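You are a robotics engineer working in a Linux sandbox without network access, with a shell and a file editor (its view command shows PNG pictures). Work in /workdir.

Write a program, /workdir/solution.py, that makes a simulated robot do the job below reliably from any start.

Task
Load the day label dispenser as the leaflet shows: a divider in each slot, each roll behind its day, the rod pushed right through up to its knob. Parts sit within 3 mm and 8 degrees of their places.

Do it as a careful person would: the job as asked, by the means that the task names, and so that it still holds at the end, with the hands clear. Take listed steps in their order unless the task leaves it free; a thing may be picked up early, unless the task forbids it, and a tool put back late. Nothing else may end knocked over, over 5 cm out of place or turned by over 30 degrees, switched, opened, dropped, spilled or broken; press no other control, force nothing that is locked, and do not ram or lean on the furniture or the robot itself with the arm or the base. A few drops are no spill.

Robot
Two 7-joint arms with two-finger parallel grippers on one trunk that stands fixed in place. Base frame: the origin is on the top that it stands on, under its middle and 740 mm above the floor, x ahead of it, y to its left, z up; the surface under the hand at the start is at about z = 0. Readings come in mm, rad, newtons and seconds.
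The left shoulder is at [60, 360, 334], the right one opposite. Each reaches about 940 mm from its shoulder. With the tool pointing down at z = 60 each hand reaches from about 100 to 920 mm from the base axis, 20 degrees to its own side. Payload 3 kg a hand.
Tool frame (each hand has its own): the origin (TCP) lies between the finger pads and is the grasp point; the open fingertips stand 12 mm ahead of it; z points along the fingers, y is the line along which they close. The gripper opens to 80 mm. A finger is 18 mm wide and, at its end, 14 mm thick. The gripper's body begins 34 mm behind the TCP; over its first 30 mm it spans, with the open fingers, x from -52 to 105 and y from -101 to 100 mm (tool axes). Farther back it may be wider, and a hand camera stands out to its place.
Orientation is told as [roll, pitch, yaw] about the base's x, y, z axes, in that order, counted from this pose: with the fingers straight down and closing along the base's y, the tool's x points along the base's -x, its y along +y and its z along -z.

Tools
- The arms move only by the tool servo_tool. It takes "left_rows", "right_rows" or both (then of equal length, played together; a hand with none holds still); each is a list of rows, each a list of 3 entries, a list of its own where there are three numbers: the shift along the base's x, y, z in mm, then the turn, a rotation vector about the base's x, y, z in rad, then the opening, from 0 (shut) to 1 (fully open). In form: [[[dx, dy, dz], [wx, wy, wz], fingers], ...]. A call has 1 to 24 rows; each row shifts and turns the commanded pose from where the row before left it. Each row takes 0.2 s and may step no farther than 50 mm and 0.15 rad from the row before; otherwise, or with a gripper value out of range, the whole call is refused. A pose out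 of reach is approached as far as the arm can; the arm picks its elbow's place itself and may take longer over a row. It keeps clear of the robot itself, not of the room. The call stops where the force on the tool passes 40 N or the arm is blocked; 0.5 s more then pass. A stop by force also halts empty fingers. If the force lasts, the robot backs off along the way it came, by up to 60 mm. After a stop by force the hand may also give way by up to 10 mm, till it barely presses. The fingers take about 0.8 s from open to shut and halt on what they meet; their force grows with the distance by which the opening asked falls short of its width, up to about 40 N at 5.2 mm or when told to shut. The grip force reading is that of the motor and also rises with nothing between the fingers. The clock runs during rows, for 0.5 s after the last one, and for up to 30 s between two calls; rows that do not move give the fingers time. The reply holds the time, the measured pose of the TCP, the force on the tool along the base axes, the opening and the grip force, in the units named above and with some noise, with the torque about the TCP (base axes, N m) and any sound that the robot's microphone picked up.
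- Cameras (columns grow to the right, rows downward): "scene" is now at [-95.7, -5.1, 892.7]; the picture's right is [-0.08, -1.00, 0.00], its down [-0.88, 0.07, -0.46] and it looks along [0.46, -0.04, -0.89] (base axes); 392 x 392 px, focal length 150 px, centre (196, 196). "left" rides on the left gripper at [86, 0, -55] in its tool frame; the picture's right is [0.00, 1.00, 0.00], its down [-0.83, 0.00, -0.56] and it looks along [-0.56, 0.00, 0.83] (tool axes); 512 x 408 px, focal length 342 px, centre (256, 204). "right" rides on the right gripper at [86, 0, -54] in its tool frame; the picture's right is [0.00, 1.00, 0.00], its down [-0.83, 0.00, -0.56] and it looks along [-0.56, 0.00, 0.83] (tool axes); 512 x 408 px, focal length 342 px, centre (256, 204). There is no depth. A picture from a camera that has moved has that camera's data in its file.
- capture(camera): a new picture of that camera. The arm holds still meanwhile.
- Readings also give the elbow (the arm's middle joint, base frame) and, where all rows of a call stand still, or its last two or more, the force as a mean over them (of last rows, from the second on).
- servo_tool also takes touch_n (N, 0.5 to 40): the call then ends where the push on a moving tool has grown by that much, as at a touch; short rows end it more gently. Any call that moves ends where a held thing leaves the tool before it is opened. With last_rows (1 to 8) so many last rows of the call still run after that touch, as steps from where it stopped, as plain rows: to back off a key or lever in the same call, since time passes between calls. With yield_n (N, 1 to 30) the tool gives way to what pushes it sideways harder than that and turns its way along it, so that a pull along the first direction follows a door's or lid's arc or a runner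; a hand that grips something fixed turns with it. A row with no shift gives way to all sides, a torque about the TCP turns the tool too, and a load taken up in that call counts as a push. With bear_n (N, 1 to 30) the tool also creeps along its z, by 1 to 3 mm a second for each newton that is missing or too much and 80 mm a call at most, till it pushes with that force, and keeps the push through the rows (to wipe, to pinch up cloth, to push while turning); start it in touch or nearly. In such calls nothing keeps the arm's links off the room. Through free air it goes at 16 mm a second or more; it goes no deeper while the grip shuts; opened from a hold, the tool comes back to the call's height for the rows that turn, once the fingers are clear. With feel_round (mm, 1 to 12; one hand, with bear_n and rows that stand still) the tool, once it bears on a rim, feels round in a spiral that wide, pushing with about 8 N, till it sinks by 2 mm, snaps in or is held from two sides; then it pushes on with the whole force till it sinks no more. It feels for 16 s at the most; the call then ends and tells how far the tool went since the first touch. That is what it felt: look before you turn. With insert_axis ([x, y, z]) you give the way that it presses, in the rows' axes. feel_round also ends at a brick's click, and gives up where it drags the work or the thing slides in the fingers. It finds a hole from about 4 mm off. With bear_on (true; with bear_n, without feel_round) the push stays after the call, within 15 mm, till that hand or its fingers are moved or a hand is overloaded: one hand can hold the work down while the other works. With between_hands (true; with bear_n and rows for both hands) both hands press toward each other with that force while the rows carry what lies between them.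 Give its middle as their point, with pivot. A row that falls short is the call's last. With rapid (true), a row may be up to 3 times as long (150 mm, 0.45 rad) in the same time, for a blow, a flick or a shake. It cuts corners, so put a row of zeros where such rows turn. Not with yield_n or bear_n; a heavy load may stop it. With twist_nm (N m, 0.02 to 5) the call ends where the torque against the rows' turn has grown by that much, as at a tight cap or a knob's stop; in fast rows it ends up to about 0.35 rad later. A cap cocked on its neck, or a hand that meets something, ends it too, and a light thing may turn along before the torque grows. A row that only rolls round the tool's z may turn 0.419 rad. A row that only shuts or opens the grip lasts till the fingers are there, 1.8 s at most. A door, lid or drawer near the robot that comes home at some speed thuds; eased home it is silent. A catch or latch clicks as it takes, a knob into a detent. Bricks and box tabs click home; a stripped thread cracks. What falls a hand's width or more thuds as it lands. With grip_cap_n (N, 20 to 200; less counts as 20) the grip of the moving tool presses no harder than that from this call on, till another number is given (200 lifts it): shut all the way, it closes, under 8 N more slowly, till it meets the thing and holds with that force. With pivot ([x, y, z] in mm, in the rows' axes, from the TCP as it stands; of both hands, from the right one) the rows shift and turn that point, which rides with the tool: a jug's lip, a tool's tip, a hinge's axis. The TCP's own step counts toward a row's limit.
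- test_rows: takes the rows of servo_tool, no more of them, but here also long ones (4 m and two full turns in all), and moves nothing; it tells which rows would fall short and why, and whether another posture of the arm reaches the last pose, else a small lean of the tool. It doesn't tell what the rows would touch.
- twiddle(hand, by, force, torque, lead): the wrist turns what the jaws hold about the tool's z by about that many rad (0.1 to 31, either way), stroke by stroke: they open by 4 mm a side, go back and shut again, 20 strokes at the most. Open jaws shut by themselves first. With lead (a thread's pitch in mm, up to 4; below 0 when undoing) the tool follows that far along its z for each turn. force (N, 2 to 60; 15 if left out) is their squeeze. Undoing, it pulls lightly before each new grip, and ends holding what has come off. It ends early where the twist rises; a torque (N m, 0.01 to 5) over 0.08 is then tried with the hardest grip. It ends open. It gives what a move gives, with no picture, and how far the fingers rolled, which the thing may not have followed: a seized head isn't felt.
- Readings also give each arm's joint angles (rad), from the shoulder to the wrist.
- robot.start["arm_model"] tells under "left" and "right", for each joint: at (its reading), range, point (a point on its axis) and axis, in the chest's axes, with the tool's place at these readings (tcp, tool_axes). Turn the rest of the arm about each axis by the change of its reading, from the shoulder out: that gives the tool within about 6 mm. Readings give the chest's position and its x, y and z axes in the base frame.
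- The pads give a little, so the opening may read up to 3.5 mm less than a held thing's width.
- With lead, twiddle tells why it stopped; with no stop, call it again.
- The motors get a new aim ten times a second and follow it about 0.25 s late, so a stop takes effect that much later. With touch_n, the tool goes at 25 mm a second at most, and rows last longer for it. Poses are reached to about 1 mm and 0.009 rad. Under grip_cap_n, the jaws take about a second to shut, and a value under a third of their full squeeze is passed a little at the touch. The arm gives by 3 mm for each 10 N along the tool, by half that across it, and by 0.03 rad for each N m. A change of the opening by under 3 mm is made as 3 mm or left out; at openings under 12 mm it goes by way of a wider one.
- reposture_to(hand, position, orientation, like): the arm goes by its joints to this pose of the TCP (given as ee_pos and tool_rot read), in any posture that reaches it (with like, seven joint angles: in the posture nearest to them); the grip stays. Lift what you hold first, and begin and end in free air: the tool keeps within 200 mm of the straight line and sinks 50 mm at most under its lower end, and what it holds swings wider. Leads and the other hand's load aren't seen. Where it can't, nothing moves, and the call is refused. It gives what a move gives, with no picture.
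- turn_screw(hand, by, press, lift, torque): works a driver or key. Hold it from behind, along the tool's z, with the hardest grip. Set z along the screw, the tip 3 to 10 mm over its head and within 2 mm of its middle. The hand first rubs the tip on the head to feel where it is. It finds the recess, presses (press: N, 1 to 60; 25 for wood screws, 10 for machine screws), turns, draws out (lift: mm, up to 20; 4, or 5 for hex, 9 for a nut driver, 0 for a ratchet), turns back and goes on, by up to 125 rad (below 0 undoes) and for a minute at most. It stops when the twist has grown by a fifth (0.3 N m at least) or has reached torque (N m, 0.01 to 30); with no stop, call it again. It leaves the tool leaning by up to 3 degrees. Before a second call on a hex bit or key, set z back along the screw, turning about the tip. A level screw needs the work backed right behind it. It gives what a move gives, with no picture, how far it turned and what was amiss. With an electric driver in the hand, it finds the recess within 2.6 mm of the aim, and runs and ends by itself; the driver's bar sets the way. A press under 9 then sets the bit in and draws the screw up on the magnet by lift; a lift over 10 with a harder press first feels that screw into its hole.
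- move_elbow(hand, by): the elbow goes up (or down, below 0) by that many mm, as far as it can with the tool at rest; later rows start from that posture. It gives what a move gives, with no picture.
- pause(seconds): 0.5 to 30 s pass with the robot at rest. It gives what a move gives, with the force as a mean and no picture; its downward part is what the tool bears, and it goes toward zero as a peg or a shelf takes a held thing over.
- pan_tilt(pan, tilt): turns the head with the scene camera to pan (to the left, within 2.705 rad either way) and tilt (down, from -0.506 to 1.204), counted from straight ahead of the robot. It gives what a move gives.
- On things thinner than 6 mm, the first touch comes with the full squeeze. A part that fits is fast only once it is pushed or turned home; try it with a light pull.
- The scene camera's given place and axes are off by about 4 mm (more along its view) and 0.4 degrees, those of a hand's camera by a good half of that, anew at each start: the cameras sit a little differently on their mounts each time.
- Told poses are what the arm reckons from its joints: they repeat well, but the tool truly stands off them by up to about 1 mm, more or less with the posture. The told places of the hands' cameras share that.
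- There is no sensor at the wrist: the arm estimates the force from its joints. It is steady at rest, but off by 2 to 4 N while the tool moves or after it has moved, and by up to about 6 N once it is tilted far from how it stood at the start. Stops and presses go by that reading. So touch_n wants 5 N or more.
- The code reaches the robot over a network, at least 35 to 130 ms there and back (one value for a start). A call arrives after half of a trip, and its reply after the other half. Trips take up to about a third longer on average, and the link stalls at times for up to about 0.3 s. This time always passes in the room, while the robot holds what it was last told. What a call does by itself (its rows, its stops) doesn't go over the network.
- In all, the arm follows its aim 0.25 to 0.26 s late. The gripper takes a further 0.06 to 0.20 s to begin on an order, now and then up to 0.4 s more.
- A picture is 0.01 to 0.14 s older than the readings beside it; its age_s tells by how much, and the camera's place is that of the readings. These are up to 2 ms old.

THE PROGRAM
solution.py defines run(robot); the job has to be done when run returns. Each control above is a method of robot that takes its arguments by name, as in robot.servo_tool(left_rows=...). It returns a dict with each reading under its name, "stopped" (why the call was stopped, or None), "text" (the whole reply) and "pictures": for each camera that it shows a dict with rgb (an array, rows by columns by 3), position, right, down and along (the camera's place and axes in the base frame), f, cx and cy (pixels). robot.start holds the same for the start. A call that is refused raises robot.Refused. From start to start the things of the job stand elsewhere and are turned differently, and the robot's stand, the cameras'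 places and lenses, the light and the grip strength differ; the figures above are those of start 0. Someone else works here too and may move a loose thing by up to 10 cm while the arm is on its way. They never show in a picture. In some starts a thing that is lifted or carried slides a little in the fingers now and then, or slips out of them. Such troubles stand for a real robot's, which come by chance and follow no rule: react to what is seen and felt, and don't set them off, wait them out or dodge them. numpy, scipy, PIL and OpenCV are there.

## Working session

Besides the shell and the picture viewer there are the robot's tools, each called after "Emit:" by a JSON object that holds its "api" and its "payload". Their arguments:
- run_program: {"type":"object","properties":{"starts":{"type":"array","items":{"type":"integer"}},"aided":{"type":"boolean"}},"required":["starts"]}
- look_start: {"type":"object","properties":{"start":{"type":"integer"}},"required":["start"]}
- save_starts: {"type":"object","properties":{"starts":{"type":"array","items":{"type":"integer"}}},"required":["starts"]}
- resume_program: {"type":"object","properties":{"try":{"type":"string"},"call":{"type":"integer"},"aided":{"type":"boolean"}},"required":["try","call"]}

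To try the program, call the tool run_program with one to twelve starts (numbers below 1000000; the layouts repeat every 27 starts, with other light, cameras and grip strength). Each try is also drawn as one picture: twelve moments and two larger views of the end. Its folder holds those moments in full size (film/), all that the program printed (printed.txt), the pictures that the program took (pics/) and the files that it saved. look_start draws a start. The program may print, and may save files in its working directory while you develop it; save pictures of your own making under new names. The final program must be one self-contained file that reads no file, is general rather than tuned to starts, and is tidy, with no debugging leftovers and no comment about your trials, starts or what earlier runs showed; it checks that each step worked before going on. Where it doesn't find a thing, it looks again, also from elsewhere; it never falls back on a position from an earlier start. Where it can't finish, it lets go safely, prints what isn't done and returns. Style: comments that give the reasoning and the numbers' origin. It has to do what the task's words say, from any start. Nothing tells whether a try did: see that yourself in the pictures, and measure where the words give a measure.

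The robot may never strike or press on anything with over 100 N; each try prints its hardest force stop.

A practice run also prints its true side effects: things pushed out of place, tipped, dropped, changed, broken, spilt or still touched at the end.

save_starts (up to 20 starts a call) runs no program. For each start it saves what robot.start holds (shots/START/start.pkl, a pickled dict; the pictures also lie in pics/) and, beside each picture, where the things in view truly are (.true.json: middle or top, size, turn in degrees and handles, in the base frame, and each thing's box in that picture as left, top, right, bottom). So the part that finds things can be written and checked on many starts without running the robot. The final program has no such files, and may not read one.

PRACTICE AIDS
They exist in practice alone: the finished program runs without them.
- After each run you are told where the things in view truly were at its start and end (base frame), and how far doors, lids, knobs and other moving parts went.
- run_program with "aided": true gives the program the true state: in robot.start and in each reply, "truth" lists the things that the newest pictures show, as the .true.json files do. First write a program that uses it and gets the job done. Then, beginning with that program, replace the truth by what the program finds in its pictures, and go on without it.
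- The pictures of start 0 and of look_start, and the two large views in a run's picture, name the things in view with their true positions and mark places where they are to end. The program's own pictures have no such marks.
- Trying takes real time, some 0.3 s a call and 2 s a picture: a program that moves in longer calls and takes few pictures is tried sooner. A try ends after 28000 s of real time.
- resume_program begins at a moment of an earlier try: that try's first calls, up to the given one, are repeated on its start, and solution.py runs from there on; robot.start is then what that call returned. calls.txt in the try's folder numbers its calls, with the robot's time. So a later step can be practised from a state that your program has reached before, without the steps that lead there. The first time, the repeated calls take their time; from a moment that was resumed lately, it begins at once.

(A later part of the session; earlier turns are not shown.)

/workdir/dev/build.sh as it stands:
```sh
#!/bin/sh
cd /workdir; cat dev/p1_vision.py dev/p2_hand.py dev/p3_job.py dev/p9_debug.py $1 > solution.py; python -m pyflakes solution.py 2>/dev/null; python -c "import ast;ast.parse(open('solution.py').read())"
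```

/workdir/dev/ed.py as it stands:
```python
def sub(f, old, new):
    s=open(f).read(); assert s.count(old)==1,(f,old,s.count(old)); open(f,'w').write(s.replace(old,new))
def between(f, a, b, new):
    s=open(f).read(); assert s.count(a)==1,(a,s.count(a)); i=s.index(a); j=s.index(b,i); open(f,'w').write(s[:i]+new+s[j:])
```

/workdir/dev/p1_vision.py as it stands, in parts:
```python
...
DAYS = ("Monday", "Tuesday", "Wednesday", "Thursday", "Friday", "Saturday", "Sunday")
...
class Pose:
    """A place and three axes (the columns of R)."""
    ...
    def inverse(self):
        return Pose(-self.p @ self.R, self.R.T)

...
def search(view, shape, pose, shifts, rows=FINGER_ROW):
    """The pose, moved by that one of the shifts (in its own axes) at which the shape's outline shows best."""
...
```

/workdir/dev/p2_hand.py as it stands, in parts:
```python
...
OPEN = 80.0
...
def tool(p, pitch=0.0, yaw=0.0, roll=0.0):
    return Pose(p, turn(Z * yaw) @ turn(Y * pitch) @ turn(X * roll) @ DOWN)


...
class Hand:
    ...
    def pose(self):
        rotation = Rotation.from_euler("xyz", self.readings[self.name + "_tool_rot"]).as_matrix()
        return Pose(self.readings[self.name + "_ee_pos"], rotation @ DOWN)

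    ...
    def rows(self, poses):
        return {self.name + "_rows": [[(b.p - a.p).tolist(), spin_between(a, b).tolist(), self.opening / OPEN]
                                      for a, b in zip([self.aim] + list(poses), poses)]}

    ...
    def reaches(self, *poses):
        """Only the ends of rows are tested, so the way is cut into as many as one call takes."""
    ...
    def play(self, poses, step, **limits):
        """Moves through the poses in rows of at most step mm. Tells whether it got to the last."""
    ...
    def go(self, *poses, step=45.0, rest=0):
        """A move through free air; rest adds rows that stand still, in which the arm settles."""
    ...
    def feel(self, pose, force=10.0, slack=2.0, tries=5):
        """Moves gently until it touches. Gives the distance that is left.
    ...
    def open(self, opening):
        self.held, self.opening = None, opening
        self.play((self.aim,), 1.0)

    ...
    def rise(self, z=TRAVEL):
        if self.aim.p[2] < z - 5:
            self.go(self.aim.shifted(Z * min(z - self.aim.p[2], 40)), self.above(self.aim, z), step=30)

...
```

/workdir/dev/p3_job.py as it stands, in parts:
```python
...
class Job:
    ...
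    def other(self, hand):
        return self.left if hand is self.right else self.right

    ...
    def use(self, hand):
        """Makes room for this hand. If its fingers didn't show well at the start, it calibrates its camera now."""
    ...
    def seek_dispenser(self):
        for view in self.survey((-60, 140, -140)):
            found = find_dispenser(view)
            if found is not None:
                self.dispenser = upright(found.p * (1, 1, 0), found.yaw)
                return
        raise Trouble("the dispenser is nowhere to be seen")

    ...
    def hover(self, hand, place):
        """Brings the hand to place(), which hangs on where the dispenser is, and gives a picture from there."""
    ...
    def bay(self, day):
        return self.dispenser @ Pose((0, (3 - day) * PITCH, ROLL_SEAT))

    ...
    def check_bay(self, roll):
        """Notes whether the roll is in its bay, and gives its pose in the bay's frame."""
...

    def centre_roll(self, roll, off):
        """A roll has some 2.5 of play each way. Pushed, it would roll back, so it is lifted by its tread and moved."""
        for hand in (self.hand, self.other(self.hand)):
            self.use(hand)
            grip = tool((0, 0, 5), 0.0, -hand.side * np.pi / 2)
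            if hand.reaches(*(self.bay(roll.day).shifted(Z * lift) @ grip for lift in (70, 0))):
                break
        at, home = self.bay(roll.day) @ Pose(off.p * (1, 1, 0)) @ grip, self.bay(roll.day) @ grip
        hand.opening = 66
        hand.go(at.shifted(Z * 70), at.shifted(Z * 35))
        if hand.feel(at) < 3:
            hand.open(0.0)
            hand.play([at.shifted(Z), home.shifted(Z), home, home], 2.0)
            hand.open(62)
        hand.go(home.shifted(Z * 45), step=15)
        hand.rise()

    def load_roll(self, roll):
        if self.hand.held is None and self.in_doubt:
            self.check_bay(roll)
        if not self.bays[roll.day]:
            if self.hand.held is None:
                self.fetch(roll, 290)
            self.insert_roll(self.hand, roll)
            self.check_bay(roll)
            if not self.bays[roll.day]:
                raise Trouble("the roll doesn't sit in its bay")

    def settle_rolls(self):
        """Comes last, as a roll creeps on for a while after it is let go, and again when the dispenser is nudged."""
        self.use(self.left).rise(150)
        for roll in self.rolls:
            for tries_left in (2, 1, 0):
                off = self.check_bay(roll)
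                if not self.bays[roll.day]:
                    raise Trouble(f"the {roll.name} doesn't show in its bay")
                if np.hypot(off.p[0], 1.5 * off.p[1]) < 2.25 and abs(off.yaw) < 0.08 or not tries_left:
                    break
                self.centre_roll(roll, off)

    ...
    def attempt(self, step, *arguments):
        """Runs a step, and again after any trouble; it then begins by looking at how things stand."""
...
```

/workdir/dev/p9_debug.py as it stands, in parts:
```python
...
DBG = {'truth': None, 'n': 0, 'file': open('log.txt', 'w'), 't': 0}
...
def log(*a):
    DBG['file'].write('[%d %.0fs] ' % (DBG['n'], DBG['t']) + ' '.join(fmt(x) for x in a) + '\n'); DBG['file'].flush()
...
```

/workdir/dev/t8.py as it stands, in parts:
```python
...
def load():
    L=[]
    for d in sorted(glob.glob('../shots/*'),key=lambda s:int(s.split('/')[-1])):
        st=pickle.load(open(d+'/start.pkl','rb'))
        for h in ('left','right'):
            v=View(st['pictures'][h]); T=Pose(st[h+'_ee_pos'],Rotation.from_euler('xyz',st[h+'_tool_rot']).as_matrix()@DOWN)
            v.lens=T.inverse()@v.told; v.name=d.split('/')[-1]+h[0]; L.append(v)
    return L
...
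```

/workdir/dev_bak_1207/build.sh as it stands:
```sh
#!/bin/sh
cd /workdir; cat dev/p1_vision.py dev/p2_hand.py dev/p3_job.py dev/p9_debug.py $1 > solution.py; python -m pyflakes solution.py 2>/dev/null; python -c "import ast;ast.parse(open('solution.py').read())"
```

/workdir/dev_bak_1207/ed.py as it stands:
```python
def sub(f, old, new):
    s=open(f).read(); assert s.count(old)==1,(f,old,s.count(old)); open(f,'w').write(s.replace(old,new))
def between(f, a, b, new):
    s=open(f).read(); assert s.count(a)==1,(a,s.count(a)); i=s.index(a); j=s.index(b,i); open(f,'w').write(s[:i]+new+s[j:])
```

```bash
cd /workdir; awk '/^\[82 /,/^\[124 /' runs/032_start108/log.txt | cut -c1-220; echo; awk '/^\[52 /,/^\[84 /' runs/032_start15/log.txt | cut -c1-200; sed -n 80,126p runs/032_start108/calls.txt | cut -c1-150 | head -12
```

```text
[82 94s] dispenser <[382.1  -80.16  -0.35] [0.   0.   1.66]> 1.00
[82 94s] held <[-2.11  0.37  0.  ] [-0.    0.    1.04]> 0.52
[82 94s] INJECTED aside
[84 97s]    ! ['stopped in row 3 (right hand): the force on the tool changed by as much as was asked; the '] [0.0, -1.0, 0.9] [385.8, -67.2, 99.8]
[85 98s]    ! ['stopped in row 2 (right hand): the force on the tool changed by as much as was asked; the '] [-0.4, -1.5, 1.9] [385.8, -66.7, 99.5]
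[85 98s] divider in 2 0 44.61
[88 99s] dispenser <[382.36 -80.19  -0.27] [0.   0.   1.66]> 1.00
[88 99s] held <[-0.86  1.83  0.  ] [ 0.   -0.   -3.42]> 0.29
[90 102s]    ! ['stopped in row 3 (right hand): the force on the tool changed by as much as was asked; the '] [0.7, -2.2, 2.1] [377.9, -67.4, 102.0]
[91 103s]    ! ['stopped in row 1 (right hand): the force on the tool changed by as much as was asked; the '] [-0.2, -0.8, 2.5] [378.1, -67.1, 102.0]
[94 105s] dispenser <[382.38 -80.2   -0.23] [0.   0.   1.66]> 1.00
[94 105s] held <[0. 0. 0.] [0. 0. 0.]> 0.00
[96 107s]    ! ['stopped in row 4 (right hand): the force on the tool changed by as much as was asked; the '] [-0.6, -1.8, 0.9] [377.3, -67.1, 102.0]
[97 108s]    ! ['stopped in row 1 (right hand): the force on the tool changed by as much as was asked; the '] [-0.2, -1.9, 1.9] [377.8, -66.9, 101.6]
[100 110s] dispenser <[382.38 -80.25  -0.28] [0.   0.   1.66]> 1.00
[100 110s] held <[ 0.13  1.8  -0.  ] [ 0.   -0.   -3.39]> 0.29
[102 113s]    ! ['stopped in row 4 (right hand): the force on the tool changed by as much as was asked; the '] [-0.3, -1.2, 2.0] [377.0, -67.9, 102.0]
[103 114s]    ! ['stopped in row 1 (right hand): the force on the tool changed by as much as was asked; the '] [0.2, -1.5, 2.3] [377.2, -68.4, 101.9]
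[106 116s] dispenser <[382.43 -80.31  -0.29] [0.   0.   1.65]> 1.00
[106 116s] held <[ 1.39 -1.09  0.  ] [-0.    0.    4.27]> 0.28
[108 118s]    ! ['stopped in row 3 (right hand): the force on the tool changed by as much as was asked; the '] [0.1, -1.5, 1.3] [376.6, -66.9, 104.3]
[109 119s]    ! ['stopped in row 2 (right hand): the force on the tool changed by as much as was asked; the '] [-0.9, -3.2, 0.6] [377.6, -67.4, 103.6]
[112 121s] dispenser <[382.42 -80.06  -0.28] [0.   0.   1.63]> 1.00
[112 121s] held <[0.09 1.63 0.  ] [ 0.   -0.   -3.45]> 0.19
[114 123s]    ! ['stopped in row 3 (right hand): the force on the tool changed by as much as was asked; the '] [-0.3, -1.1, 1.3] [377.3, -65.7, 103.5]
[115 124s]    ! ['stopped in row 2 (right hand): the force on the tool changed by as much as was asked; the '] [-0.1, -1.7, 2.5] [377.3, -65.4, 103.2]
[118 126s] dispenser <[382.4  -80.27  -0.08] [0.   0.   1.65]> 1.00
[118 126s] held <[-0.36  1.9   0.  ] [ 0.   -0.   -2.67]> 0.20
[120 128s]    ! ['stopped in row 3 (right hand): the force on the tool changed by as much as was asked; the '] [0.4, -2.1, 1.4] [377.2, -69.0, 103.4]
[121 130s]    ! ['stopped in row 2 (right hand): the force on the tool changed by as much as was asked; the '] [-0.8, -2.2, 1.3] [377.4, -68.8, 103.4]
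[121 130s] TROUBLE the divider doesn't go into its slot
[123 132s]    ! ['stopped in row 6 (right hand): the held thing left the tool; the commanded pose is now the'] [0.8, -1.5, 2.0] [257.5, -84.7, 134.1]
[123 132s] TROUBLE the part slipped out of the fingers
[126 135s] dispenser <[382.4  -80.26  -0.22] [0.   0.   1.63]> 0.99
[128 136s] dispenser <[382.37 -80.13  -0.29] [0.   0.   1.65]> 1.00
[130 138s] dispenser <[382.46 -79.67  -0.81] [0.   0.   1.74]> 0.99
[130 138s] slot 2 <[-1.9   1.03  0.52] [ 1.39  0.44 -0.  ]> 0.34
[130 138s] slot 3 <[ 0.67 -2.1  -0.29] [-1.74  0.08 -0.  ]> 0.35
[130 138s] slot 4 <[3.01 0.06 0.25] [-3.3  -0.14  0.  ]> 0.36
[130 138s] slot 5 <[ 2.56 -0.13  0.23] [ 5.45 -0.14 -0.  ]> 0.36
[142 148s] inspect divider <[ 231.65 -344.49   46.48] [ 0.99 -0.42 -0.16]> 0.76
[142 148s] INJECTED slide
[143 148s] take right faces <[ 231.56 -344.69   68.47] [   0.15 -148.9    -1.34]> 46.93
[145 156s] felt 1.08
[149 162s] TROUBLE injected
[151 166s]    ! ['stopped in row 6 (right hand): the force on the tool changed by as much as was asked; the '] [-0.7, -3.8, 4.5] [257.0, -82.7, 64.5]
[152 167s]    ! ['stopped in row 2 (right hand): the force on the tool changed by as much as was asked; the '] [0.4, -2.8, 2.0] [257.0, -82.7, 64.6]
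[158 172s] dispenser <[382.27 -80.04  -0.17] [0.   0.   1.66]> 1.00
[158 172s] held <[0.09 0.41 0.  ] [-0.   -0.   -0.13]> 0.95
[160 176s]    ! ['stopped in row 10 (right hand): the force on the tool changed by as much as was asked; the'] [-1.3, -2.9, 3.1] [382.1, -63.5, 57.3]
[160 176s] divider in 2 0 0.83
[164 180s] dispenser <[382.32 -80.32   0.02] [0.   0.   1.61]> 1.00
[166 181s] dispenser <[382.45 -79.84  -0.52] [0.   0.   1.66]> 1.00
[166 181s] slot 2 <[-0.26 -0.55  1.47] [-2.92  0.51 -0.  ]> 0.62
[175 188s] inspect divider <[ 346.75 -294.22   46.79] [ 0.    0.   -0.34]> 0.69
[176 188s] take right faces <[ 346.75 -294.22   58.79] [  -0.44 -148.49   -0.13]> 9.33
[178 194s] felt 0.94
[182 200s] TROUBLE injected
[184 205s]    ! ['stopped in row 7 (right hand): the force on the tool changed by as much as was asked; the '] [0.0, -2.1, 2.0] [258.5, -83.5, 54.1]
[185 206s]    ! ['stopped in row 1 (right hand): the force on the tool changed by as much as was asked; the '] [-0.9, -2.1, 1.5] [258.3, -83.3, 54.1]
[191 211s] dispenser <[382.49 -80.35  -0.26] [0.   0.   1.66]> 1.00
[191 211s] held <[ 1.88 -0.87  0.  ] [ 0.   -0.   -0.27]> 0.94
[193 215s]    ! ['stopped in row 10 (right hand): the force on the tool changed by as much as was asked; the'] [-0.9, -3.5, 2.3] [380.5, -96.9, 57.9]
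[193 215s] divider in 3 0 1.35
[197 218s] dispenser <[382.23 -80.48  -0.49] [0.   0.   1.64]> 1.00
[199 220s] dispenser <[382.44 -80.01  -0.43] [0.   0.   1.64]> 1.00
[199 220s] slot 3 <[-0.5  -0.35  1.49] [-0.79 -0.03 -0.  ]> 0.74
[208 227s] inspect divider <[ 346.52 -393.92   46.81] [ 0.97  0.27 -0.36]> 0.74
[209 227s] take right faces <[ 346.58 -394.12   58.81] [  -0.11 -148.21   -1.39]> 51.50
[211 232s] felt 1.68
[216 238s] dispenser <[382.53 -80.19  -0.34] [0.   0.   1.66]> 0.99
[216 238s] held <[ 0.62 -0.7   0.  ] [ 0.  -0.  -0.3]> 0.94
[218 242s]    ! ['stopped in row 10 (right hand): the force on the tool changed by as much as was asked; the'] [-0.8, -3.0, 2.5] [383.1, -129.4, 59.6]
[219 244s]    ! ['stopped in row 1 (right hand): the force on the tool changed by as much as was asked; the '] [1.2, -2.5, 1.7] [383.0, -129.2, 59.7]
[219 244s] divider in 4 0 3.95
[223 247s] dispenser <[382.38 -80.04  -0.04] [0.   0.   1.63]> 1.00
[225 249s] dispenser <[382.69 -79.84  -0.53] [0.   0.   1.63]> 0.99
[225 249s] slot 4 <[ 0.6  -0.23  1.42] [-1.69  0.35 -0.  ]> 0.78
[245 269s] inspect divider <[ 102.52 -139.21    2.66] [ 28.26 111.33 111.33]> 0.98
[246 269s]    test right hand would fall short: row 1, 2, 3, 4, 5, 6, 7, 8, 9, 10 (row 1: the arm would meet the robot's body; short by 12.0 mm and 0.157 rad; no clear p
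[247 269s]    test right hand would fall short: row 1, 2, 3, 4, 7, 8, 9, 10 (row 1: the arm would meet the robot's body; short by 3.0 mm and 0.035 rad; another posture o
[248 269s]    test right hand would fall short: row 1, 2, 3, 4, 5, 6, 7, 8, 9, 10, 11 (row 1: the arm would meet the robot's body; short by 12.0 mm and 0.157 rad; no cle
[255 279s] inspect divider <[ 104.54 -139.85    2.31] [-87.98  22.27 -22.27]> 0.96
[256 279s]    test left hand would fall short: row 22, 23, 24 (row 22: the arm would meet the robot's body; short by 31.0 mm and 0.0 rad; no clear posture reaches the la
[257 279s] take left end-on <[  91.22 -164.48   10.31] [  84.35 -141.53   12.75]> 4.19
[260 293s]    ! ['stopped in row 7 (left hand): the force on the tool changed by as much as was asked; the c'] [-1.3, 0.5, 0.9] [90.5, -163.2, 15.5]
[261 294s]    ! ['stopped in row 2 (left hand): the force on the tool changed by as much as was asked; the c'] [-1.6, 1.5, 0.8] [90.4, -163.0, 15.5]
[261 294s] felt 5.46
[268 306s]    off left [ 1.2  3.  -1.9] [-0.006 -0.003 -0.007]
[268 306s] held <[ 1.58 -0.69  2.25] [ 0.57  0.05 -0.2 ]> 0.83
[271 311s] hand over <[-1.62 -0.81  0.  ] [-0.29  0.    0.22]> 0.97
[279 323s] dispenser <[382.59 -79.9   -0.51] [0.   0.   1.64]> 1.00
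[279 323s] held <[0.09 0.04 0.  ] [-0.   -0.   -1.11]> 0.94
[281 326s]    ! ['stopped in row 10 (right hand): the force on the tool changed by as much as was asked; the'] [0.8, -2.6, 2.2] [385.6, -162.9, 59.4]
[281 326s] divider in 5 0 2.41
[285 330s] dispenser <[382.5  -79.91  -0.27] [0.   0.   1.59]> 1.00
[287 331s] dispenser <[382.52 -80.2   -0.47] [0.   0.   1.58]> 1.00
[287 331s] slot 5 <[-0.29  0.13  1.76] [-0.26  0.88  0.  ]> 0.60
[297 341s] inspect Monday roll <[352.05 199.63  31.11] [0.   0.   0.35]> 0.86
[298 341s] take left faces <[366.18 199.72  50.51] [   0.43 -143.94    0.14]> 7.59
[300 346s] felt 0.97
[306 352s] dispenser <[382.95 -79.93  -1.28] [0.   0.   1.71]> 1.00
[306 352s] held <[-0.52  0.11 -0.17] [0. 0. 0.]> 0.72
[308 355s] roll in 0 0.00 1.53
[312 358s] dispenser <[384.33 -79.94  -0.84] [0.   0.   1.76]> 1.00
[312 358s] bay 0 <[ 0.77 -0.07  0.  ] [ 0.    0.   -0.02]> 0.74 1.12 True
[321 367s] inspect Tuesday roll <[227.5  186.63  32.08] [0.   0.   0.39]> 0.95
[321 367s] INJECTED slide
[322 367s] take left faces <[241.63 186.73  57.48] [   0.5  -143.94    0.16]> 10.30
[324 371s] felt 1.65
[330 379s] dispenser <[382.92 -79.83  -1.3 ] [0.   0.   1.75]> 1.00
[330 379s] held <[ 3.45 -0.35 -5.53] [0. 0. 0.]> 0.80
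[332 382s] roll in 1 0.00 0.72
[336 386s] dispenser <[384.13 -80.05  -0.83] [0.   0.   1.77]> 1.00
[336 386s] bay 1 <[-0.15 -1.8   0.  ] [ 0.    0.   -0.19]> 0.65 0.12 True
[345 393s] inspect Wednesday roll <[226.66 302.88  31.82] [0.   0.   0.32]> 0.95
[346 393s] take left faces <[240.79 302.96  51.22] [   0.41 -143.94    0.13]> 6.42
[348 398s] felt 0.41
[354 404s] dispenser <[383.03 -79.4   -1.63] [0.   0.   1.74]> 1.00
[354 404s] held <[-0.6   0.56  0.69] [0. 0. 0.]> 0.67
[356 407s] roll in 2 0.00 0.90
[360 411s] dispenser <[384.3  -79.63  -1.52] [0.   0.   1.76]> 1.00
[360 411s] bay 2 <[0.63 0.59 0.  ] [0.  0.  0.1]> 0.70 0.75 True
[369 418s] inspect Thursday roll <[353.   137.04  32.73] [0.   0.   0.34]> 0.87
[370 418s] take left faces <[367.12 137.13  52.13] [   0.43 -143.94    0.14]> 6.80
[372 423s] felt 1.37
[378 428s] dispenser <[383.11 -80.65  -0.09] [0.   0.   1.72]> 1.00
[378 428s] held <[-0.99  0.59  1.23] [0. 0. 0.]> 0.63
[380 431s] roll in 3 0.00 0.60
[384 435s] dispenser <[384.66 -80.69   0.23] [0.   0.   1.77]> 1.00
[384 435s] bay 3 <[0.12 0.25 0.  ] [ 0.    0.   -0.16]> 0.78 0.38 True
[393 442s] inspect Friday roll <[227.28 245.08  32.  ] [0.   0.   0.33]> 0.87
[393 442s] INJECTED slide
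[394 442s] take left faces <[241.41 245.16  57.4 ] [   0.41 -143.94    0.13]> 37.70
[396 447s] felt 1.49
[402 453s] dispenser <[383.02 -79.65  -1.83] [0.   0.   1.71]> 1.00
[402 453s] held <[ 3.35  0.47 -5.18] [0. 0. 0.]> 0.77
[404 456s] roll in 4 0.00 0.52
[408 460s] dispenser <[384.12 -79.91  -1.5 ] [0.   0.   1.78]> 1.00
[408 460s] bay 4 <[0.16 0.48 0.  ] [ 0.    0.   -0.04]> 0.76 0.50 True
[417 467s] inspect Saturday roll <[352.37 261.6   33.24] [  -0.     -0.   -179.59]> 0.96
[418 467s] take left faces <[366.49 261.7   52.65] [   0.51 -143.94    0.17]> 45.65
[420 471s] felt 0.93
[426 478s] dispenser <[382.94 -80.42  -0.3 ] [0.   0.   1.72]> 1.00
[426 478s] held <[-0.17 -0.04 -0.67] [0. 0. 0.]> 0.73
[428 481s] roll in 5 0.00 0.61
[432 484s] dispenser <[384.47 -80.46   0.42] [0.   0.   1.75]> 1.00
[432 484s] bay 5 <[0.19 0.45 0.  ] [ 0.   0.  -0.1]> 0.55 0.25 True
[441 491s] inspect Sunday roll <[227.97 128.53  32.44] [0.   0.   0.39]> 0.94
[442 491s] take left faces <[242.1  128.63  51.85] [   0.49 -143.94    0.16]> 39.12
[444 495s] felt 0.74
[450 502s] dispenser <[383.02 -80.48  -0.33] [0.   0.   1.77]> 1.00
[450 502s] held <[-0.93  0.89  0.62] [0. 0. 0.]> 0.70
[452 505s] roll in 6 0.00 0.90
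[456 508s] dispenser <[384.57 -80.44  -0.24] [0.   0.   1.79]> 0.99
[456 508s] bay 6 <[-0.56  0.81  0.  ] [ 0.   0.  -0.2]> 0.67 -0.25 True
[461 514s] rod guess <[ 465.29 -468.78   18.  ] [ -0.  -0. -90.]> 7.25
[466 518s] rod <[ 467.66 -470.13   20.1 ] [  0.26  -0.26 -90.13]> 7.34 0.71
[468 518s] rod plan <[   0. -172.    0.] [ 127.28 -127.28   -0.  ]> 0.00
[470 526s] felt 1.09
[473 530s]    ! ['heard: thud', 'stopped in row 6 (right hand): the held thing left the tool; the commanded pose is now the'] [-1.8, -1.3, 0.6] [342.9, -456.9, 136.8]
[473 530s] TROUBLE the part slipped out of the fingers
[476 534s] dispenser <[382.86 -80.32  -0.44] [0.   0.   1.67]> 1.00
[478 535s] dispenser <[382.53 -80.12  -0.7 ] [0.   0.   1.73]> 0.98
[481 537s] rod guess <[ 500.43 -521.1    18.  ] [ -0.   -0.  -90.5]> 7.18
[486 540s] rod <[ 502.1  -520.9    20.15] [  0.52  -0.52 -90.26]> 7.90 0.82
[488 540s] rod plan <[   0. -172.    0.] [-127.28  127.28   -0.  ]> 0.00
[490 546s]    ! ['stopped in row 6 (right hand): the force on the tool changed by as much as was asked; the '] [-0.9, -0.6, 1.6] [329.8, -520.1, 24.2]
[491 547s]    ! ['stopped in row 2 (right hand): the force on the tool changed by as much as was asked; the '] [-1.7, -0.3, 1.1] [329.8, -520.3, 24.2]
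[491 547s] felt 6.05
[497 558s] dispenser <[384.86 -79.87   0.18] [0.   0.   1.83]> 1.00
[500 560s] dispenser <[383.1  -79.61  -0.48] [0.   0.   1.83]> 0.98
[500 560s] held rod <[ 2.    0.   -0.99] [0.33 0.   0.  ]> <[ 2.5 -2.1 -4.1] [-1.28  0.   -0.39]> 0.74
[504 563s] dispenser <[384.83 -79.7    0.4 ] [0.   0.   1.84]> 1.00
[507 566s] dispenser <[383.4  -79.32  -0.63] [0.   0.   1.85]> 0.98
[507 566s] held rod <[-1.   -0.01  2.  ] [-0. -0.  0.]> <[-1.55  1.32  1.91] [0.68 0.   0.61]> 0.77
[510 568s] dispenser <[383.42 -79.33  -0.7 ] [0.   0.   1.85]> 1.00
[510 568s] rod in 0.62 0.02
[513 578s] rod fed 1.42
[518 586s] dispenser <[382.67 -80.25  -0.97] [0.   0.   1.63]> 1.00
[520 587s] dispenser <[382.59 -80.22  -0.44] [0.   0.   1.63]> 0.99
[520 587s] knob [101.1861 100.3944] -0.71 -238.33 41.23
[524 600s]    ! ['stopped in row 23 (right hand): the force on the tool changed by as much as was asked; the'] [-1.4, -2.0, 1.2] [388.4, -237.1, 44.6]
[525 600s] rod pushed 0.00 1.91
[529 607s] dispenser <[382.61 -80.28  -0.71] [0.   0.   1.62]> 1.00
[531 608s] dispenser <[382.85 -80.37  -0.49] [0.   0.   1.62]> 0.98
[531 608s] knob [0.4618 0.1401] -0.54 -136.90 46.09
[534 613s] dispenser <[385.08 -80.35   0.65] [0.   0.   1.75]> 1.00
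[534 613s] bay 0 <[0.66 0.07 0.  ] [0.  0.  0.1]> 0.73 0.88 True
[536 614s] dispenser <[384.84 -80.52   0.72] [0.   0.   1.77]> 1.00
[536 614s] bay 1 <[-0.35 -1.44  0.  ] [ 0.    0.   -0.09]> 0.65 -0.12 True
[538 615s] dispenser <[384.58 -80.48   0.52] [0.   0.   1.76]> 1.00
[538 615s] bay 2 <[0.35 0.6  0.  ] [0.   0.   0.12]> 0.77 0.75 True
[540 616s] dispenser <[384.87 -80.6    0.56] [0.  0.  1.8]> 1.00
[540 616s] bay 3 <[-0.06  0.29  0.  ] [ 0.    0.   -0.07]> 0.83 0.38 True
[542 617s] dispenser <[384.72 -80.44   0.4 ] [0.   0.   1.79]> 1.00
[542 617s] bay 4 <[0.53 0.64 0.  ] [0.   0.   0.04]> 0.76 0.62 True
[544 618s] dispenser <[384.65 -80.45   0.24] [0.   0.   1.84]> 0.99
[544 618s] bay 5 <[-0.81  0.32  0.  ] [ 0.    0.   -0.12]> 0.69 -0.25 True
[546 619s] dispenser <[384.73 -80.36   0.16] [0.   0.   1.75]> 1.00
[546 619s] bay 6 <[-0.48  1.    0.  ] [0.  0.  0.3]> 0.72 -0.25 True
[548 624s]   TRUE day label dispenser [-8.9  0.  33. ] 0.00 0
[548 624s]   TRUE monday label roll [ 0.6 98.7 45. ] 0.00 36
[548 624s]   TRUE tuesday label roll [-0.7 63.8 45. ] 0.00 36
[548 624s]   TRUE wednesday label roll [ 0.2 32.7 45. ] 0.00 34
[548 624s]   TRUE thursday label roll [-0.9 -0.3 45. ] 0.00 36
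[548 624s]   TRUE friday label roll [ -1.1 -33.3  45. ] 0.00 34
[548 624s]   TRUE saturday label roll [ -1.2 -66.3  45. ] 0.00 36
[548 624s]   TRUE sunday label roll [ -2.3 -98.3  45. ] 0.00 36
[548 624s]   TRUE roll divider [-1.2 49.8 37. ] 0.00 0
[548 624s]   TRUE roll divider [-1.3 15.7 37. ] 0.00 0
[548 624s]   TRUE roll divider [-0.  81.7 37. ] 0.00 0
[548 624s]   TRUE roll divider [ -1.5 -17.3  37. ] 0.00 0
[548 624s]   TRUE roll divider [ -1.8 -83.3  37. ] 0.00 0
[548 624s]   TRUE roll divider [ -0.6 -49.3  37. ] 0.00 0
[548 624s]   TRUE dispenser rod [-1.1 -7.3 44. ] -1.00 135

[52 64s]    ! ['stopped in row 2 (right hand): the force on the tool changed by as much as was asked; the '] [-0.2, -0.2, 2.3] [361.0, 40.8, 94.6]
[52 64s] divider in 1 0 39.18
[55 66s] dispenser <[356.58  -6.2   -0.3 ] [ 0.    0.   -2.33]> 1.00
[55 66s] held <[-1.11 -0.25 -0.  ] [0. 0. 1.]> 0.20
[57 68s]    ! ['stopped in row 4 (right hand): the force on the tool changed by as much as was asked; the '] [-0.5, -0.8, 3.0] [351.8, 40.0, 98.2]
[58 69s]    ! ['stopped in row 2 (right hand): the force on the tool changed by as much as was asked; the '] [-0.4, -1.4, 1.7] [352.0, 40.1, 97.9]
[61 71s] dispenser <[356.56  -6.    -0.18] [ 0.    0.   -2.33]> 1.00
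[61 71s] held <[-1.1   2.38  0.  ] [-0.   -0.   -2.73]> 0.22
[63 74s]    ! ['stopped in row 4 (right hand): the force on the tool changed by as much as was asked; the '] [0.5, -1.3, 0.6] [352.9, 41.5, 97.6]
[64 75s]    ! ['stopped in row 2 (right hand): the force on the tool changed by as much as was asked; the '] [0.5, -0.7, 2.0] [353.1, 41.9, 97.6]
[67 77s] dispenser <[356.57  -6.1   -0.18] [ 0.    0.   -2.32]> 1.00
[67 77s] held <[-0.94 -0.61 -0.  ] [0.   0.   5.12]> 0.25
[69 80s]    ! ['stopped in row 4 (right hand): the force on the tool changed by as much as was asked; the '] [-0.7, -0.5, 2.4] [351.8, 38.9, 97.5]
[70 81s]    ! ['stopped in row 2 (right hand): the force on the tool changed by as much as was asked; the '] [-0.6, -0.7, 1.7] [351.9, 39.0, 97.2]
[73 83s] dispenser <[356.61  -6.04  -0.28] [ 0.    0.   -2.33]> 1.00
[73 83s] held <[-1.13  2.21  0.  ] [-0.    0.   -1.91]> 0.20
[75 86s]    ! ['stopped in row 4 (right hand): the force on the tool changed by as much as was asked; the '] [0.2, -0.5, 2.1] [352.7, 40.9, 97.1]
[76 87s]    ! ['stopped in row 1 (right hand): the force on the tool changed by as much as was asked; the '] [-0.2, -0.3, 1.9] [352.7, 40.5, 96.9]
[79 89s] dispenser <[356.57  -5.96  -0.06] [ 0.    0.   -2.34]> 1.00
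[79 89s] held <[-1.1  -0.59  0.  ] [0.  0.  4.9]> 0.23
[83 96s]    ! ['stopped in row 5 (right hand): the force on the tool changed by as much as was asked; the '] [0.0, 0.8, 2.4] [359.2, 42.9, 69.9]
[84 96s] divider in 1 5 3.44
80 92.3 s servo_tool
81 94.4 s servo_tool
82 94.5 s capture
83 95.7 s servo_tool
84 96.7 s servo_tool
85 97.7 s servo_tool
86 98.5 s servo_tool
87 99.4 s servo_tool
88 99.5 s capture
89 100.5 s servo_tool
90 101.9 s servo_tool
91 102.9 s servo_tool
```

```bash
cd /workdir/dev; cat runs 2>/dev/null; grep -h -B0 -A1 -E "\] dispenser <" ../runs/031_*/log.txt ../runs/02[349]_*/log.txt | grep "\] held <" | grep -E "\[ *-?0\. +-?0\. +\S+ *\]>" | grep -v "\[0. 0. 0.\]>" | awk '{print $NF}' | sort -n | head -20 | tr '\n' ' '; python - <<'E'
from ed import *
between('p3_job.py','    def centre_roll','    def load_roll','''    def centre_roll(self, roll, off):
        """A roll has some 2.5 of play each way. Pushed, it would roll back, so it is lifted by its tread and moved."""
        def at(shift):
            return self.bay(roll.day) @ Pose(shift) @ tool((0, 0, 5), 0.0, -hand.side * np.pi / 2)

        for hand in (self.hand, self.other(self.hand)):
            if self.use(hand).reaches(at(Z * 70), at(Z * 0)):
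                break
        lies = off.p * (1, 1, 0)
        hand.opening = 66
        self.hover(hand, lambda: at(Z * 70))  # the arm's errors hang on its posture, so it looks in this one
        hand.go(at(lies + Z * 35))
        if hand.feel(at(lies)) < 3:
            hand.open(0.0)
            hand.play([at(lies + Z), at(Z), at(Z * 0), at(Z * 0)], 2.0)
            hand.open(62)
        hand.go(at(Z * 45), step=15)
        hand.rise()

''')
sub('p3_job.py','np.hypot(off.p[0], 1.5 * off.p[1]) < 2.25','np.linalg.norm(off.p[:2]) < 2.0')
E
cat > e_settle.py <<'E'
OFF = 3.0
def do(self):
    self.slots = [True] * 6; self.bays = [True] * 7
    for hand in self.hands:
        if hand.width < 79: hand.open(OPEN)
    self.use(self.left); self.use(self.right); self.seek_dispenser()
    self.attempt(self.load_rod)
    self.attempt(self.settle_rolls)
    self.use(self.left)
    for roll in self.rolls: self.centre_roll(roll, self.check_bay(roll))
    for roll in self.rolls: self.check_bay(roll)
Job.do = do
E
cd ..; sh dev/build.sh dev/e_settle.py
```

```text
0.52 0.52 0.56 0.57 0.58 0.62 0.62 0.62 0.62 0.63 0.64 0.64 0.64 0.65 0.65 0.65 0.65 0.66 0.66 0.66 
```

Emit:
{"api": "resume_program", "payload": {"try": "023_start13", "call": 331, "aided": true}}

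```text
start 13: the program ran to its end; ended at 774 s after 308 calls; force stops 0; side effects: none; picture: runs/033_start13/film.png
truly, at the start (base frame, mm): day label dispenser middle [330.0, -93.0, 33.0], turned -109.0 degrees; monday label roll middle [336.0, 202.0, 31.0], turned -91.0 degrees; tuesday label roll middle [211.0, 193.0, 31.0], turned -91.0 degrees; wednesday label roll middle [213.0, 309.0, 31.0], turned -91.0 degrees; thursday label roll middle [335.0, 140.0, 31.0], turned -91.0 degrees; friday label roll middle [212.0, 251.0, 31.0], turned -91.0 degrees; saturday label roll middle [338.0, 264.0, 31.0], turned -91.0 degrees; sunday label roll middle [210.0, 135.0, 31.0], turned -91.0 degrees; roll divider middle [232.0, -295.0, 36.0], turned -90.0 degrees; roll divider middle [232.0, -345.0, 36.0], turned -90.0 degrees; roll divider middle [347.0, -395.0, 36.0], turned -90.0 degrees; dispenser rod middle [327.0, -470.0, 18.0], turned 180.0 degrees; day label leaflet middle [597.0, -90.0, 133.0], turned -90.0 degrees; black divider tray middle [327.0, -395.0, 10.0], turned -90.0 degrees
truly, at the end (base frame, mm): day label dispenser middle [330.0, -93.0, 33.0], turned -109.0 degrees; monday label roll middle [373.0, -3.0, 45.0], turned -110.0 degrees; tuesday label roll middle [361.0, -34.0, 45.0], turned -109.0 degrees; wednesday label roll middle [349.0, -65.0, 45.0], turned -109.0 degrees; thursday label roll middle [336.0, -95.0, 45.0], turned -109.0 degrees; friday label roll middle [329.0, -127.0, 45.0], turned -109.0 degrees; saturday label roll middle [318.0, -158.0, 45.0], turned -109.0 degrees; sunday label roll middle [306.0, -189.0, 45.0], turned -109.0 degrees; roll divider middle [332.0, -111.0, 37.0],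 turned -109.0 degrees; roll divider middle [344.0, -80.0, 37.0], turned -109.0 degrees; roll divider middle [311.0, -174.0, 37.0], turned -109.0 degrees; roll divider middle [322.0, -143.0, 37.0], turned -109.0 degrees; dispenser rod middle [336.0, -103.0, 44.0], turned -109.0 degrees; black divider tray middle [327.0, -394.0, 10.0], turned -90.0 degrees; white roll tray middle [307.0, 220.0, 6.0], turned -91.0 degrees
The dispenser is loaded.
```

Emit:
{"api": "resume_program", "payload": {"try": "023_start19", "call": 339, "aided": true}}

```text
start 19: the program ran to its end; ended at 816 s after 321 calls; force stops 0; side effects: none; picture: runs/034_start19/film.png
truly, at the start (base frame, mm): day label dispenser middle [367.0, 11.0, 33.0], turned -101.0 degrees; monday label roll middle [357.0, 298.0, 31.0], turned -90.0 degrees; tuesday label roll middle [232.0, 286.0, 31.0], turned -90.0 degrees; wednesday label roll middle [232.0, 402.0, 31.0], turned -90.0 degrees; thursday label roll middle [357.0, 236.0, 31.0], turned -90.0 degrees; friday label roll middle [232.0, 344.0, 31.0], turned -90.0 degrees; saturday label roll middle [357.0, 360.0, 31.0], turned -90.0 degrees; sunday label roll middle [232.0, 228.0, 31.0], turned -90.0 degrees; roll divider middle [232.0, -245.0, 36.0], turned -90.0 degrees; roll divider middle [232.0, -295.0, 36.0], turned -90.0 degrees; dispenser rod middle [320.0, -413.0, 14.0], turned -164.0 degrees; day label leaflet middle [597.0, 10.0, 133.0], turned -90.0 degrees; white roll tray middle [327.0, 315.0, 6.0], turned -90.0 degrees; black divider tray middle [327.0, -295.0, 10.0], turned -90.0 degrees
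truly, at the end (base frame, mm): day label dispenser middle [367.0, 11.0, 33.0], turned -101.0 degrees; monday label roll middle [396.0, 106.0, 45.0], turned -101.0 degrees; tuesday label roll middle [387.0, 74.0, 45.0], turned -101.0 degrees; wednesday label roll middle [379.0, 43.0, 45.0], turned -101.0 degrees; thursday label roll middle [377.0, 9.0, 45.0], turned -101.0 degrees; friday label roll middle [369.0, -23.0, 45.0], turned -101.0 degrees; saturday label roll middle [365.0, -56.0, 45.0], turned -101.0 degrees; sunday label roll middle [358.0, -88.0, 45.0], turned -101.0 degrees; roll divider middle [372.0, -7.0, 37.0], turned -102.0 degrees; roll divider middle [378.0, 26.0, 37.0], turned -102.0 degrees; roll divider middle [359.0, -71.0, 37.0], turned -102.0 degrees; roll divider middle [365.0, -39.0, 37.0], turned -102.0 degrees; dispenser rod middle [373.0, 3.0, 44.0], turned -101.0 degrees; white roll tray middle [327.0, 315.0, 6.0], turned -90.0 degrees; black divider tray middle [327.0, -295.0, 10.0], turned -85.0 degrees
Trouble: the fingers missed the part.
The dispenser is loaded.
```

```bash
cd /workdir; cat > dev/t25.py <<'E'
import re,sys,pickle,numpy as np
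for d in sys.argv[1:]:
    print(d); rows={k:[] for k in range(7)}
    for l in open(d+'/log.txt'):
        m=re.search(r'\[(\d+) .*\] bay (\d) <\[(.*?)\] \[(.*?)\]> (\S+) (\S+) (\S+)',l)
        if m:
            T=pickle.load(open(d+'/v%03d.pkl'%int(m[1]),'rb'))['truth'] or []
            k=int(m[2]); t=[t for t in T if t['name'].startswith('mon tue wed thu fri sat sun'.split()[k])]
            rows[k].append('%5s,%4.1f/%s'%(m[6],float(m[3].split()[1]),t[0]['tilt'] if t else '?'))
    for k in rows: print(' ',k,'  '.join(rows[k]))
E
python dev/t25.py runs/033_* runs/034_*; grep -E "TROUBLE|felt|rod plan|rod <" runs/034_start19/log.txt; grep -c test runs/03[34]*/log.txt
```

```text
runs/033_start13
  0  2.00, 1.2/24   2.00,-0.1/21   0.88,-0.7/18   0.75,-0.7/18   2.12,-0.1/14
  1  2.50,-0.0/19   2.25,-0.1/19  -0.12, 0.3/19  -0.12, 0.3/19   0.00, 0.4/17
  2  1.50, 2.1/18   1.38, 2.0/18   0.38, 0.4/20   0.38, 0.4/20   0.00,-0.1/20
  3  1.25, 2.0/18   2.38, 0.1/7   1.25,-0.3/4   1.38,-0.3/4  -2.25, 0.1/12
  4  2.38, 2.0/18   2.38, 2.0/18   2.50,-0.7/22   2.62,-0.7/22   1.38, 0.5/18
  5  2.50, 1.1/18  -0.62,-0.1/18  -0.62,-0.0/18   1.00, 0.3/18
  6  1.12, 0.3/19   1.25, 0.4/19   0.50, 0.0/17
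runs/034_start19
  0  2.50, 0.4/22   1.75, 0.0/18   1.62,-0.1/18   2.12,-0.3/17
  1 -1.12, 0.1/36  -1.12, 0.0/36  -0.50, 0.1/36
  2  2.50,-0.8/23   2.38, 0.5/18   2.50, 0.4/7   2.50, 0.3/7  -2.25, 0.3/11
  3  2.50, 0.2/22   0.00,-0.2/22   0.00,-0.2/23   2.62,-0.2/19
  4  2.62, 0.4/20   2.00,-0.1/16  -2.25,-0.4/17  -2.25,-0.3/17   0.75,-0.3/16
  5  2.62, 0.9/22  -2.25,-0.3/28  -0.62,-0.7/31  -0.75,-0.6/31   2.62,-0.4/22
  6  2.38, 1.5/22   2.25, 0.1/18   0.62,-0.3/18   0.50,-0.4/18   1.88,-0.6/18
[21 393s] rod <[ 455.7  -373.96    8.12] [ -2.14   1.62 -74.23]> 7.62 0.73
[23 393s] rod plan <[  -0. -172.    0.] [ 127.28 -127.28    0.  ]> 0.00
[26 400s] felt 9.16
[28 403s] TROUBLE the fingers missed the part
[40 412s] rod <[ 455.7  -373.9     9.51] [ -1.83   1.39 -74.21]> 7.29 0.73
[44 412s] rod plan <[   0. -195.   -0.] [ 125.1  -124.95    0.99]> 0.00
[46 418s] felt 0.83
[55 431s] held rod <[-0.86 -0.08  4.03] [ 1.76 -0.   -0.06]> <[ 0.08 -1.2  -0.23] [-0.04  0.01 -0.49]> 0.85
[62 437s] held rod <[ 1.07 -0.04  1.96] [ 1.17 -0.   -0.04]> <[0.26 0.05 0.4 ] [-0.13 -0.    0.04]> 0.84
runs/033_start13/log.txt:5
runs/034_start19/log.txt:2
```

```bash
cd /workdir; cat > dev/e_cen.py <<'E'
OFF = 30.0
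def tl(day):
    t = [t for t in DBG['truth'] if t['name'].startswith(DAYS[day][:3].lower())]
    return t[0]['tilt'] if t else -1
def centre(self, roll, off, V):
    hand = self.hand
    def at(shift):
        return self.bay(roll.day) @ Pose(shift) @ tool((0, 0, 5), 0.0, -hand.side * np.pi / 2)
    lies = off.p * (1, 1, 0); s = []
    hand.opening = 66
    self.hover(hand, lambda: at(Z * 70))
    hand.go(at(lies + Z * 35))
    hand.feel(at(lies)); s.append(tl(roll.day))
    hand.open(0.0); s.append(tl(roll.day)); w = hand.width
    z = -1.5 * Z if V in 'BC' else 0 * Z
    hand.play([at(lies + Z), at(Z), at(z), at(z)], 2.0); s.append(tl(roll.day))
    e = self.bay(roll.day).inverse()(hand.pose.p)
    if V == 'C':
        hand.open(55); s.append(tl(roll.day))
    hand.open(62); s.append(tl(roll.day))
    self.robot.pause(seconds=3); s.append(tl(roll.day))
    hand.go(at(Z * 45), step=15); s.append(tl(roll.day))
    hand.rise()
    new = self.check_bay(roll); s.append(tl(roll.day))
    log('EXP', V, roll.day, '%.1f -> %.1f' % (off.p[0], new.p[0]), s, w, np.round(e, 1))
    return new
def do(self):
    self.slots = [True] * 6; self.bays = [True] * 7
    for hand in self.hands:
        if hand.width < 79: hand.open(OPEN)
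    self.use(self.left); self.use(self.right); self.seek_dispenser()
    self.use(self.left)
    for V in 'ABC':
        for roll in self.rolls: centre(self, roll, self.check_bay(roll), V)
Job.do = do
E
sh dev/build.sh dev/e_cen.py
```

```text
(no output)
```

Emit:
{"api": "resume_program", "payload": {"try": "023_start13", "call": 331, "aided": true}}

```text
start 13: the program ran to its end; ended at 857 s after 317 calls; force stops 0; side effects: none; picture: runs/035_start13/film.png
truly, at the start (base frame, mm): day label dispenser middle [330.0, -93.0, 33.0], turned -109.0 degrees; monday label roll middle [336.0, 202.0, 31.0], turned -91.0 degrees; tuesday label roll middle [211.0, 193.0, 31.0], turned -91.0 degrees; wednesday label roll middle [213.0, 309.0, 31.0], turned -91.0 degrees; thursday label roll middle [335.0, 140.0, 31.0], turned -91.0 degrees; friday label roll middle [212.0, 251.0, 31.0], turned -91.0 degrees; saturday label roll middle [338.0, 264.0, 31.0], turned -91.0 degrees; sunday label roll middle [210.0, 135.0, 31.0], turned -91.0 degrees; roll divider middle [232.0, -295.0, 36.0], turned -90.0 degrees; roll divider middle [232.0, -345.0, 36.0], turned -90.0 degrees; roll divider middle [347.0, -395.0, 36.0], turned -90.0 degrees; dispenser rod middle [327.0, -470.0, 18.0], turned 180.0 degrees; day label leaflet middle [597.0, -90.0, 133.0], turned -90.0 degrees; black divider tray middle [327.0, -395.0, 10.0], turned -90.0 degrees
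truly, at the end (base frame, mm): day label dispenser middle [330.0, -93.0, 33.0], turned -109.0 degrees; monday label roll middle [369.0, -2.0, 45.0], turned -109.0 degrees; tuesday label roll middle [360.0, -34.0, 45.0], turned -109.0 degrees; wednesday label roll middle [349.0, -65.0, 45.0], turned -109.0 degrees; thursday label roll middle [339.0, -96.0, 45.0], turned -109.0 degrees; friday label roll middle [326.0, -128.0, 45.0], turned -109.0 degrees; saturday label roll middle [316.0, -158.0, 45.0], turned -109.0 degrees; sunday label roll middle [306.0, -189.0, 45.0], turned -109.0 degrees; roll divider middle [332.0, -111.0, 37.0], turned -109.0 degrees; roll divider middle [344.0, -80.0, 37.0], turned -109.0 degrees; roll divider middle [310.0, -174.0, 37.0], turned -109.0 degrees; roll divider middle [322.0, -143.0, 37.0], turned -109.0 degrees; dispenser rod middle [327.0, -470.0, 18.0], turned -180.0 degrees; black divider tray middle [327.0, -395.0, 10.0], turned -90.0 degrees; white roll tray middle [307.0, 220.0, 6.0], turned -91.0 degrees
The dispenser is loaded.
```

```bash
cd /workdir; grep EXP runs/035_*/log.txt | cut -d' ' -f4-
```

```text
A 0 2.0 -> 2.2 [24, 25, 25, 22, 22, 22, 22] 53.00 [ 1.8 -2.6  5.3]
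A 1 2.4 -> -0.1 [19, 19, 19, 20, 20, 20, 20] 52.70 [ 1.1 -2.5  5.9]
A 2 1.5 -> 0.2 [18, 18, 18, 18, 18, 18, 18] 52.70 [ 1.3 -2.7  4.9]
A 3 1.2 -> 0.4 [18, 18, 18, 18, 18, 18, 18] 52.70 [ 1.6 -1.8  4.7]
A 4 2.4 -> 0.2 [18, 18, 18, 18, 18, 18, 18] 52.70 [ 0.9 -2.2  5.9]
A 5 2.2 -> 0.1 [18, 18, 18, 16, 16, 16, 16] 52.70 [ 1.  -2.9  6.2]
A 6 1.1 -> -0.6 [19, 19, 19, 20, 20, 20, 20] 52.70 [ 0.6 -2.1  5.1]
B 0 2.1 -> -2.4 [22, 22, 22, 27, 27, 27, 27] 52.70 [ 0.5 -2.1  5.8]
B 1 -0.1 -> 1.8 [20, 20, 20, 18, 18, 18, 18] 52.70 [ 1.5 -2.8  5.3]
B 2 0.4 -> -0.8 [18, 18, 18, 18, 18, 18, 18] 52.70 [ 1.6 -2.8  5.3]
B 3 0.6 -> 0.5 [18, 18, 18, 18, 18, 18, 18] 52.70 [ 1.2 -2.4  4.9]
B 4 0.1 -> 1.2 [18, 18, 18, 18, 18, 18, 18] 52.70 [ 1.  -2.4  5.9]
B 5 0.2 -> -0.5 [16, 16, 16, 17, 17, 17, 17] 52.70 [ 0.8 -0.8  5.2]
B 6 -0.8 -> 0.6 [20, 20, 20, 20, 20, 20, 20] 52.70 [ 1.2 -2.6  5.3]
C 0 -2.5 -> -2.2 [27, 28, 28, 32, 36, 36, 36, 36] 53.00 [ 0.9 -2.5  5.2]
C 1 1.9 -> 0.1 [18, 18, 18, 19, 20, 20, 20, 20] 52.70 [ 0.6 -2.   5.5]
C 2 -0.8 -> -0.1 [18, 18, 18, 17, 17, 17, 17, 17] 52.70 [ 1.3 -3.   5.4]
C 3 0.6 -> 0.5 [18, 18, 18, 18, 18, 18, 18, 18] 52.70 [ 1.3 -2.3  5.9]
C 4 1.2 -> -0.8 [18, 18, 18, 18, 18, 18, 18, 18] 52.70 [ 0.4 -2.5  5.7]
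C 5 -0.4 -> -0.4 [17, 16, 16, 18, 18, 18, 18, 18] 52.70 [ 1.3 -3.6  5.4]
C 6 0.6 -> 1.0 [20, 20, 20, 18, 18, 18, 18, 18] 52.70 [ 0.9 -2.5  4.7]
```

```bash
cd /workdir; sed -i 's/    self.use(self.left)$/    self.attempt(self.load_rod); self.use(self.left)/; s/for V in .ABC.:/for V in "ADA":/; s/hand.play(\[at(lies + Z), at(Z), at(z), at(z)\], 2.0)/hand.play([at(lies + Z), at(Z), at(z), at(z)] if V != "D" else [at(z), at(z)], 2.0)/' dev/e_cen.py; sh dev/build.sh dev/e_cen.py
```

```text
(no output)
```

Emit:
{"api": "resume_program", "payload": {"try": "023_start19", "call": 339, "aided": true}}

```text
start 19: the program ran to its end; ended at 970 s after 385 calls; force stops 0; side effects: none; picture: runs/036_start19/film.png
truly, at the start (base frame, mm): day label dispenser middle [367.0, 11.0, 33.0], turned -101.0 degrees; monday label roll middle [357.0, 298.0, 31.0], turned -90.0 degrees; tuesday label roll middle [232.0, 286.0, 31.0], turned -90.0 degrees; wednesday label roll middle [232.0, 402.0, 31.0], turned -90.0 degrees; thursday label roll middle [357.0, 236.0, 31.0], turned -90.0 degrees; friday label roll middle [232.0, 344.0, 31.0], turned -90.0 degrees; saturday label roll middle [357.0, 360.0, 31.0], turned -90.0 degrees; sunday label roll middle [232.0, 228.0, 31.0], turned -90.0 degrees; roll divider middle [232.0, -245.0, 36.0], turned -90.0 degrees; roll divider middle [232.0, -295.0, 36.0], turned -90.0 degrees; dispenser rod middle [320.0, -413.0, 14.0], turned -164.0 degrees; day label leaflet middle [597.0, 10.0, 133.0], turned -90.0 degrees; white roll tray middle [327.0, 315.0, 6.0], turned -90.0 degrees; black divider tray middle [327.0, -295.0, 10.0], turned -90.0 degrees
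truly, at the end (base frame, mm): day label dispenser middle [366.0, 11.0, 33.0], turned -101.0 degrees; monday label roll middle [394.0, 106.0, 45.0], turned -101.0 degrees; tuesday label roll middle [388.0, 73.0, 45.0], turned -101.0 degrees; wednesday label roll middle [381.0, 42.0, 45.0], turned -101.0 degrees; thursday label roll middle [375.0, 9.0, 45.0], turned -101.0 degrees; friday label roll middle [369.0, -23.0, 45.0], turned -101.0 degrees; saturday label roll middle [363.0, -56.0, 45.0], turned -101.0 degrees; sunday label roll middle [356.0, -88.0, 45.0], turned -102.0 degrees; roll divider middle [372.0, -7.0, 37.0], turned -102.0 degrees; roll divider middle [377.0, 26.0, 37.0], turned -102.0 degrees; roll divider middle [358.0, -71.0, 37.0], turned -102.0 degrees; roll divider middle [365.0, -39.0, 37.0], turned -102.0 degrees; dispenser rod middle [373.0, 3.0, 44.0], turned -101.0 degrees; white roll tray middle [327.0, 315.0, 6.0], turned -90.0 degrees; black divider tray middle [329.0, -300.0, 10.0], turned -82.0 degrees
Trouble: the fingers missed the part.
The dispenser is loaded.
```

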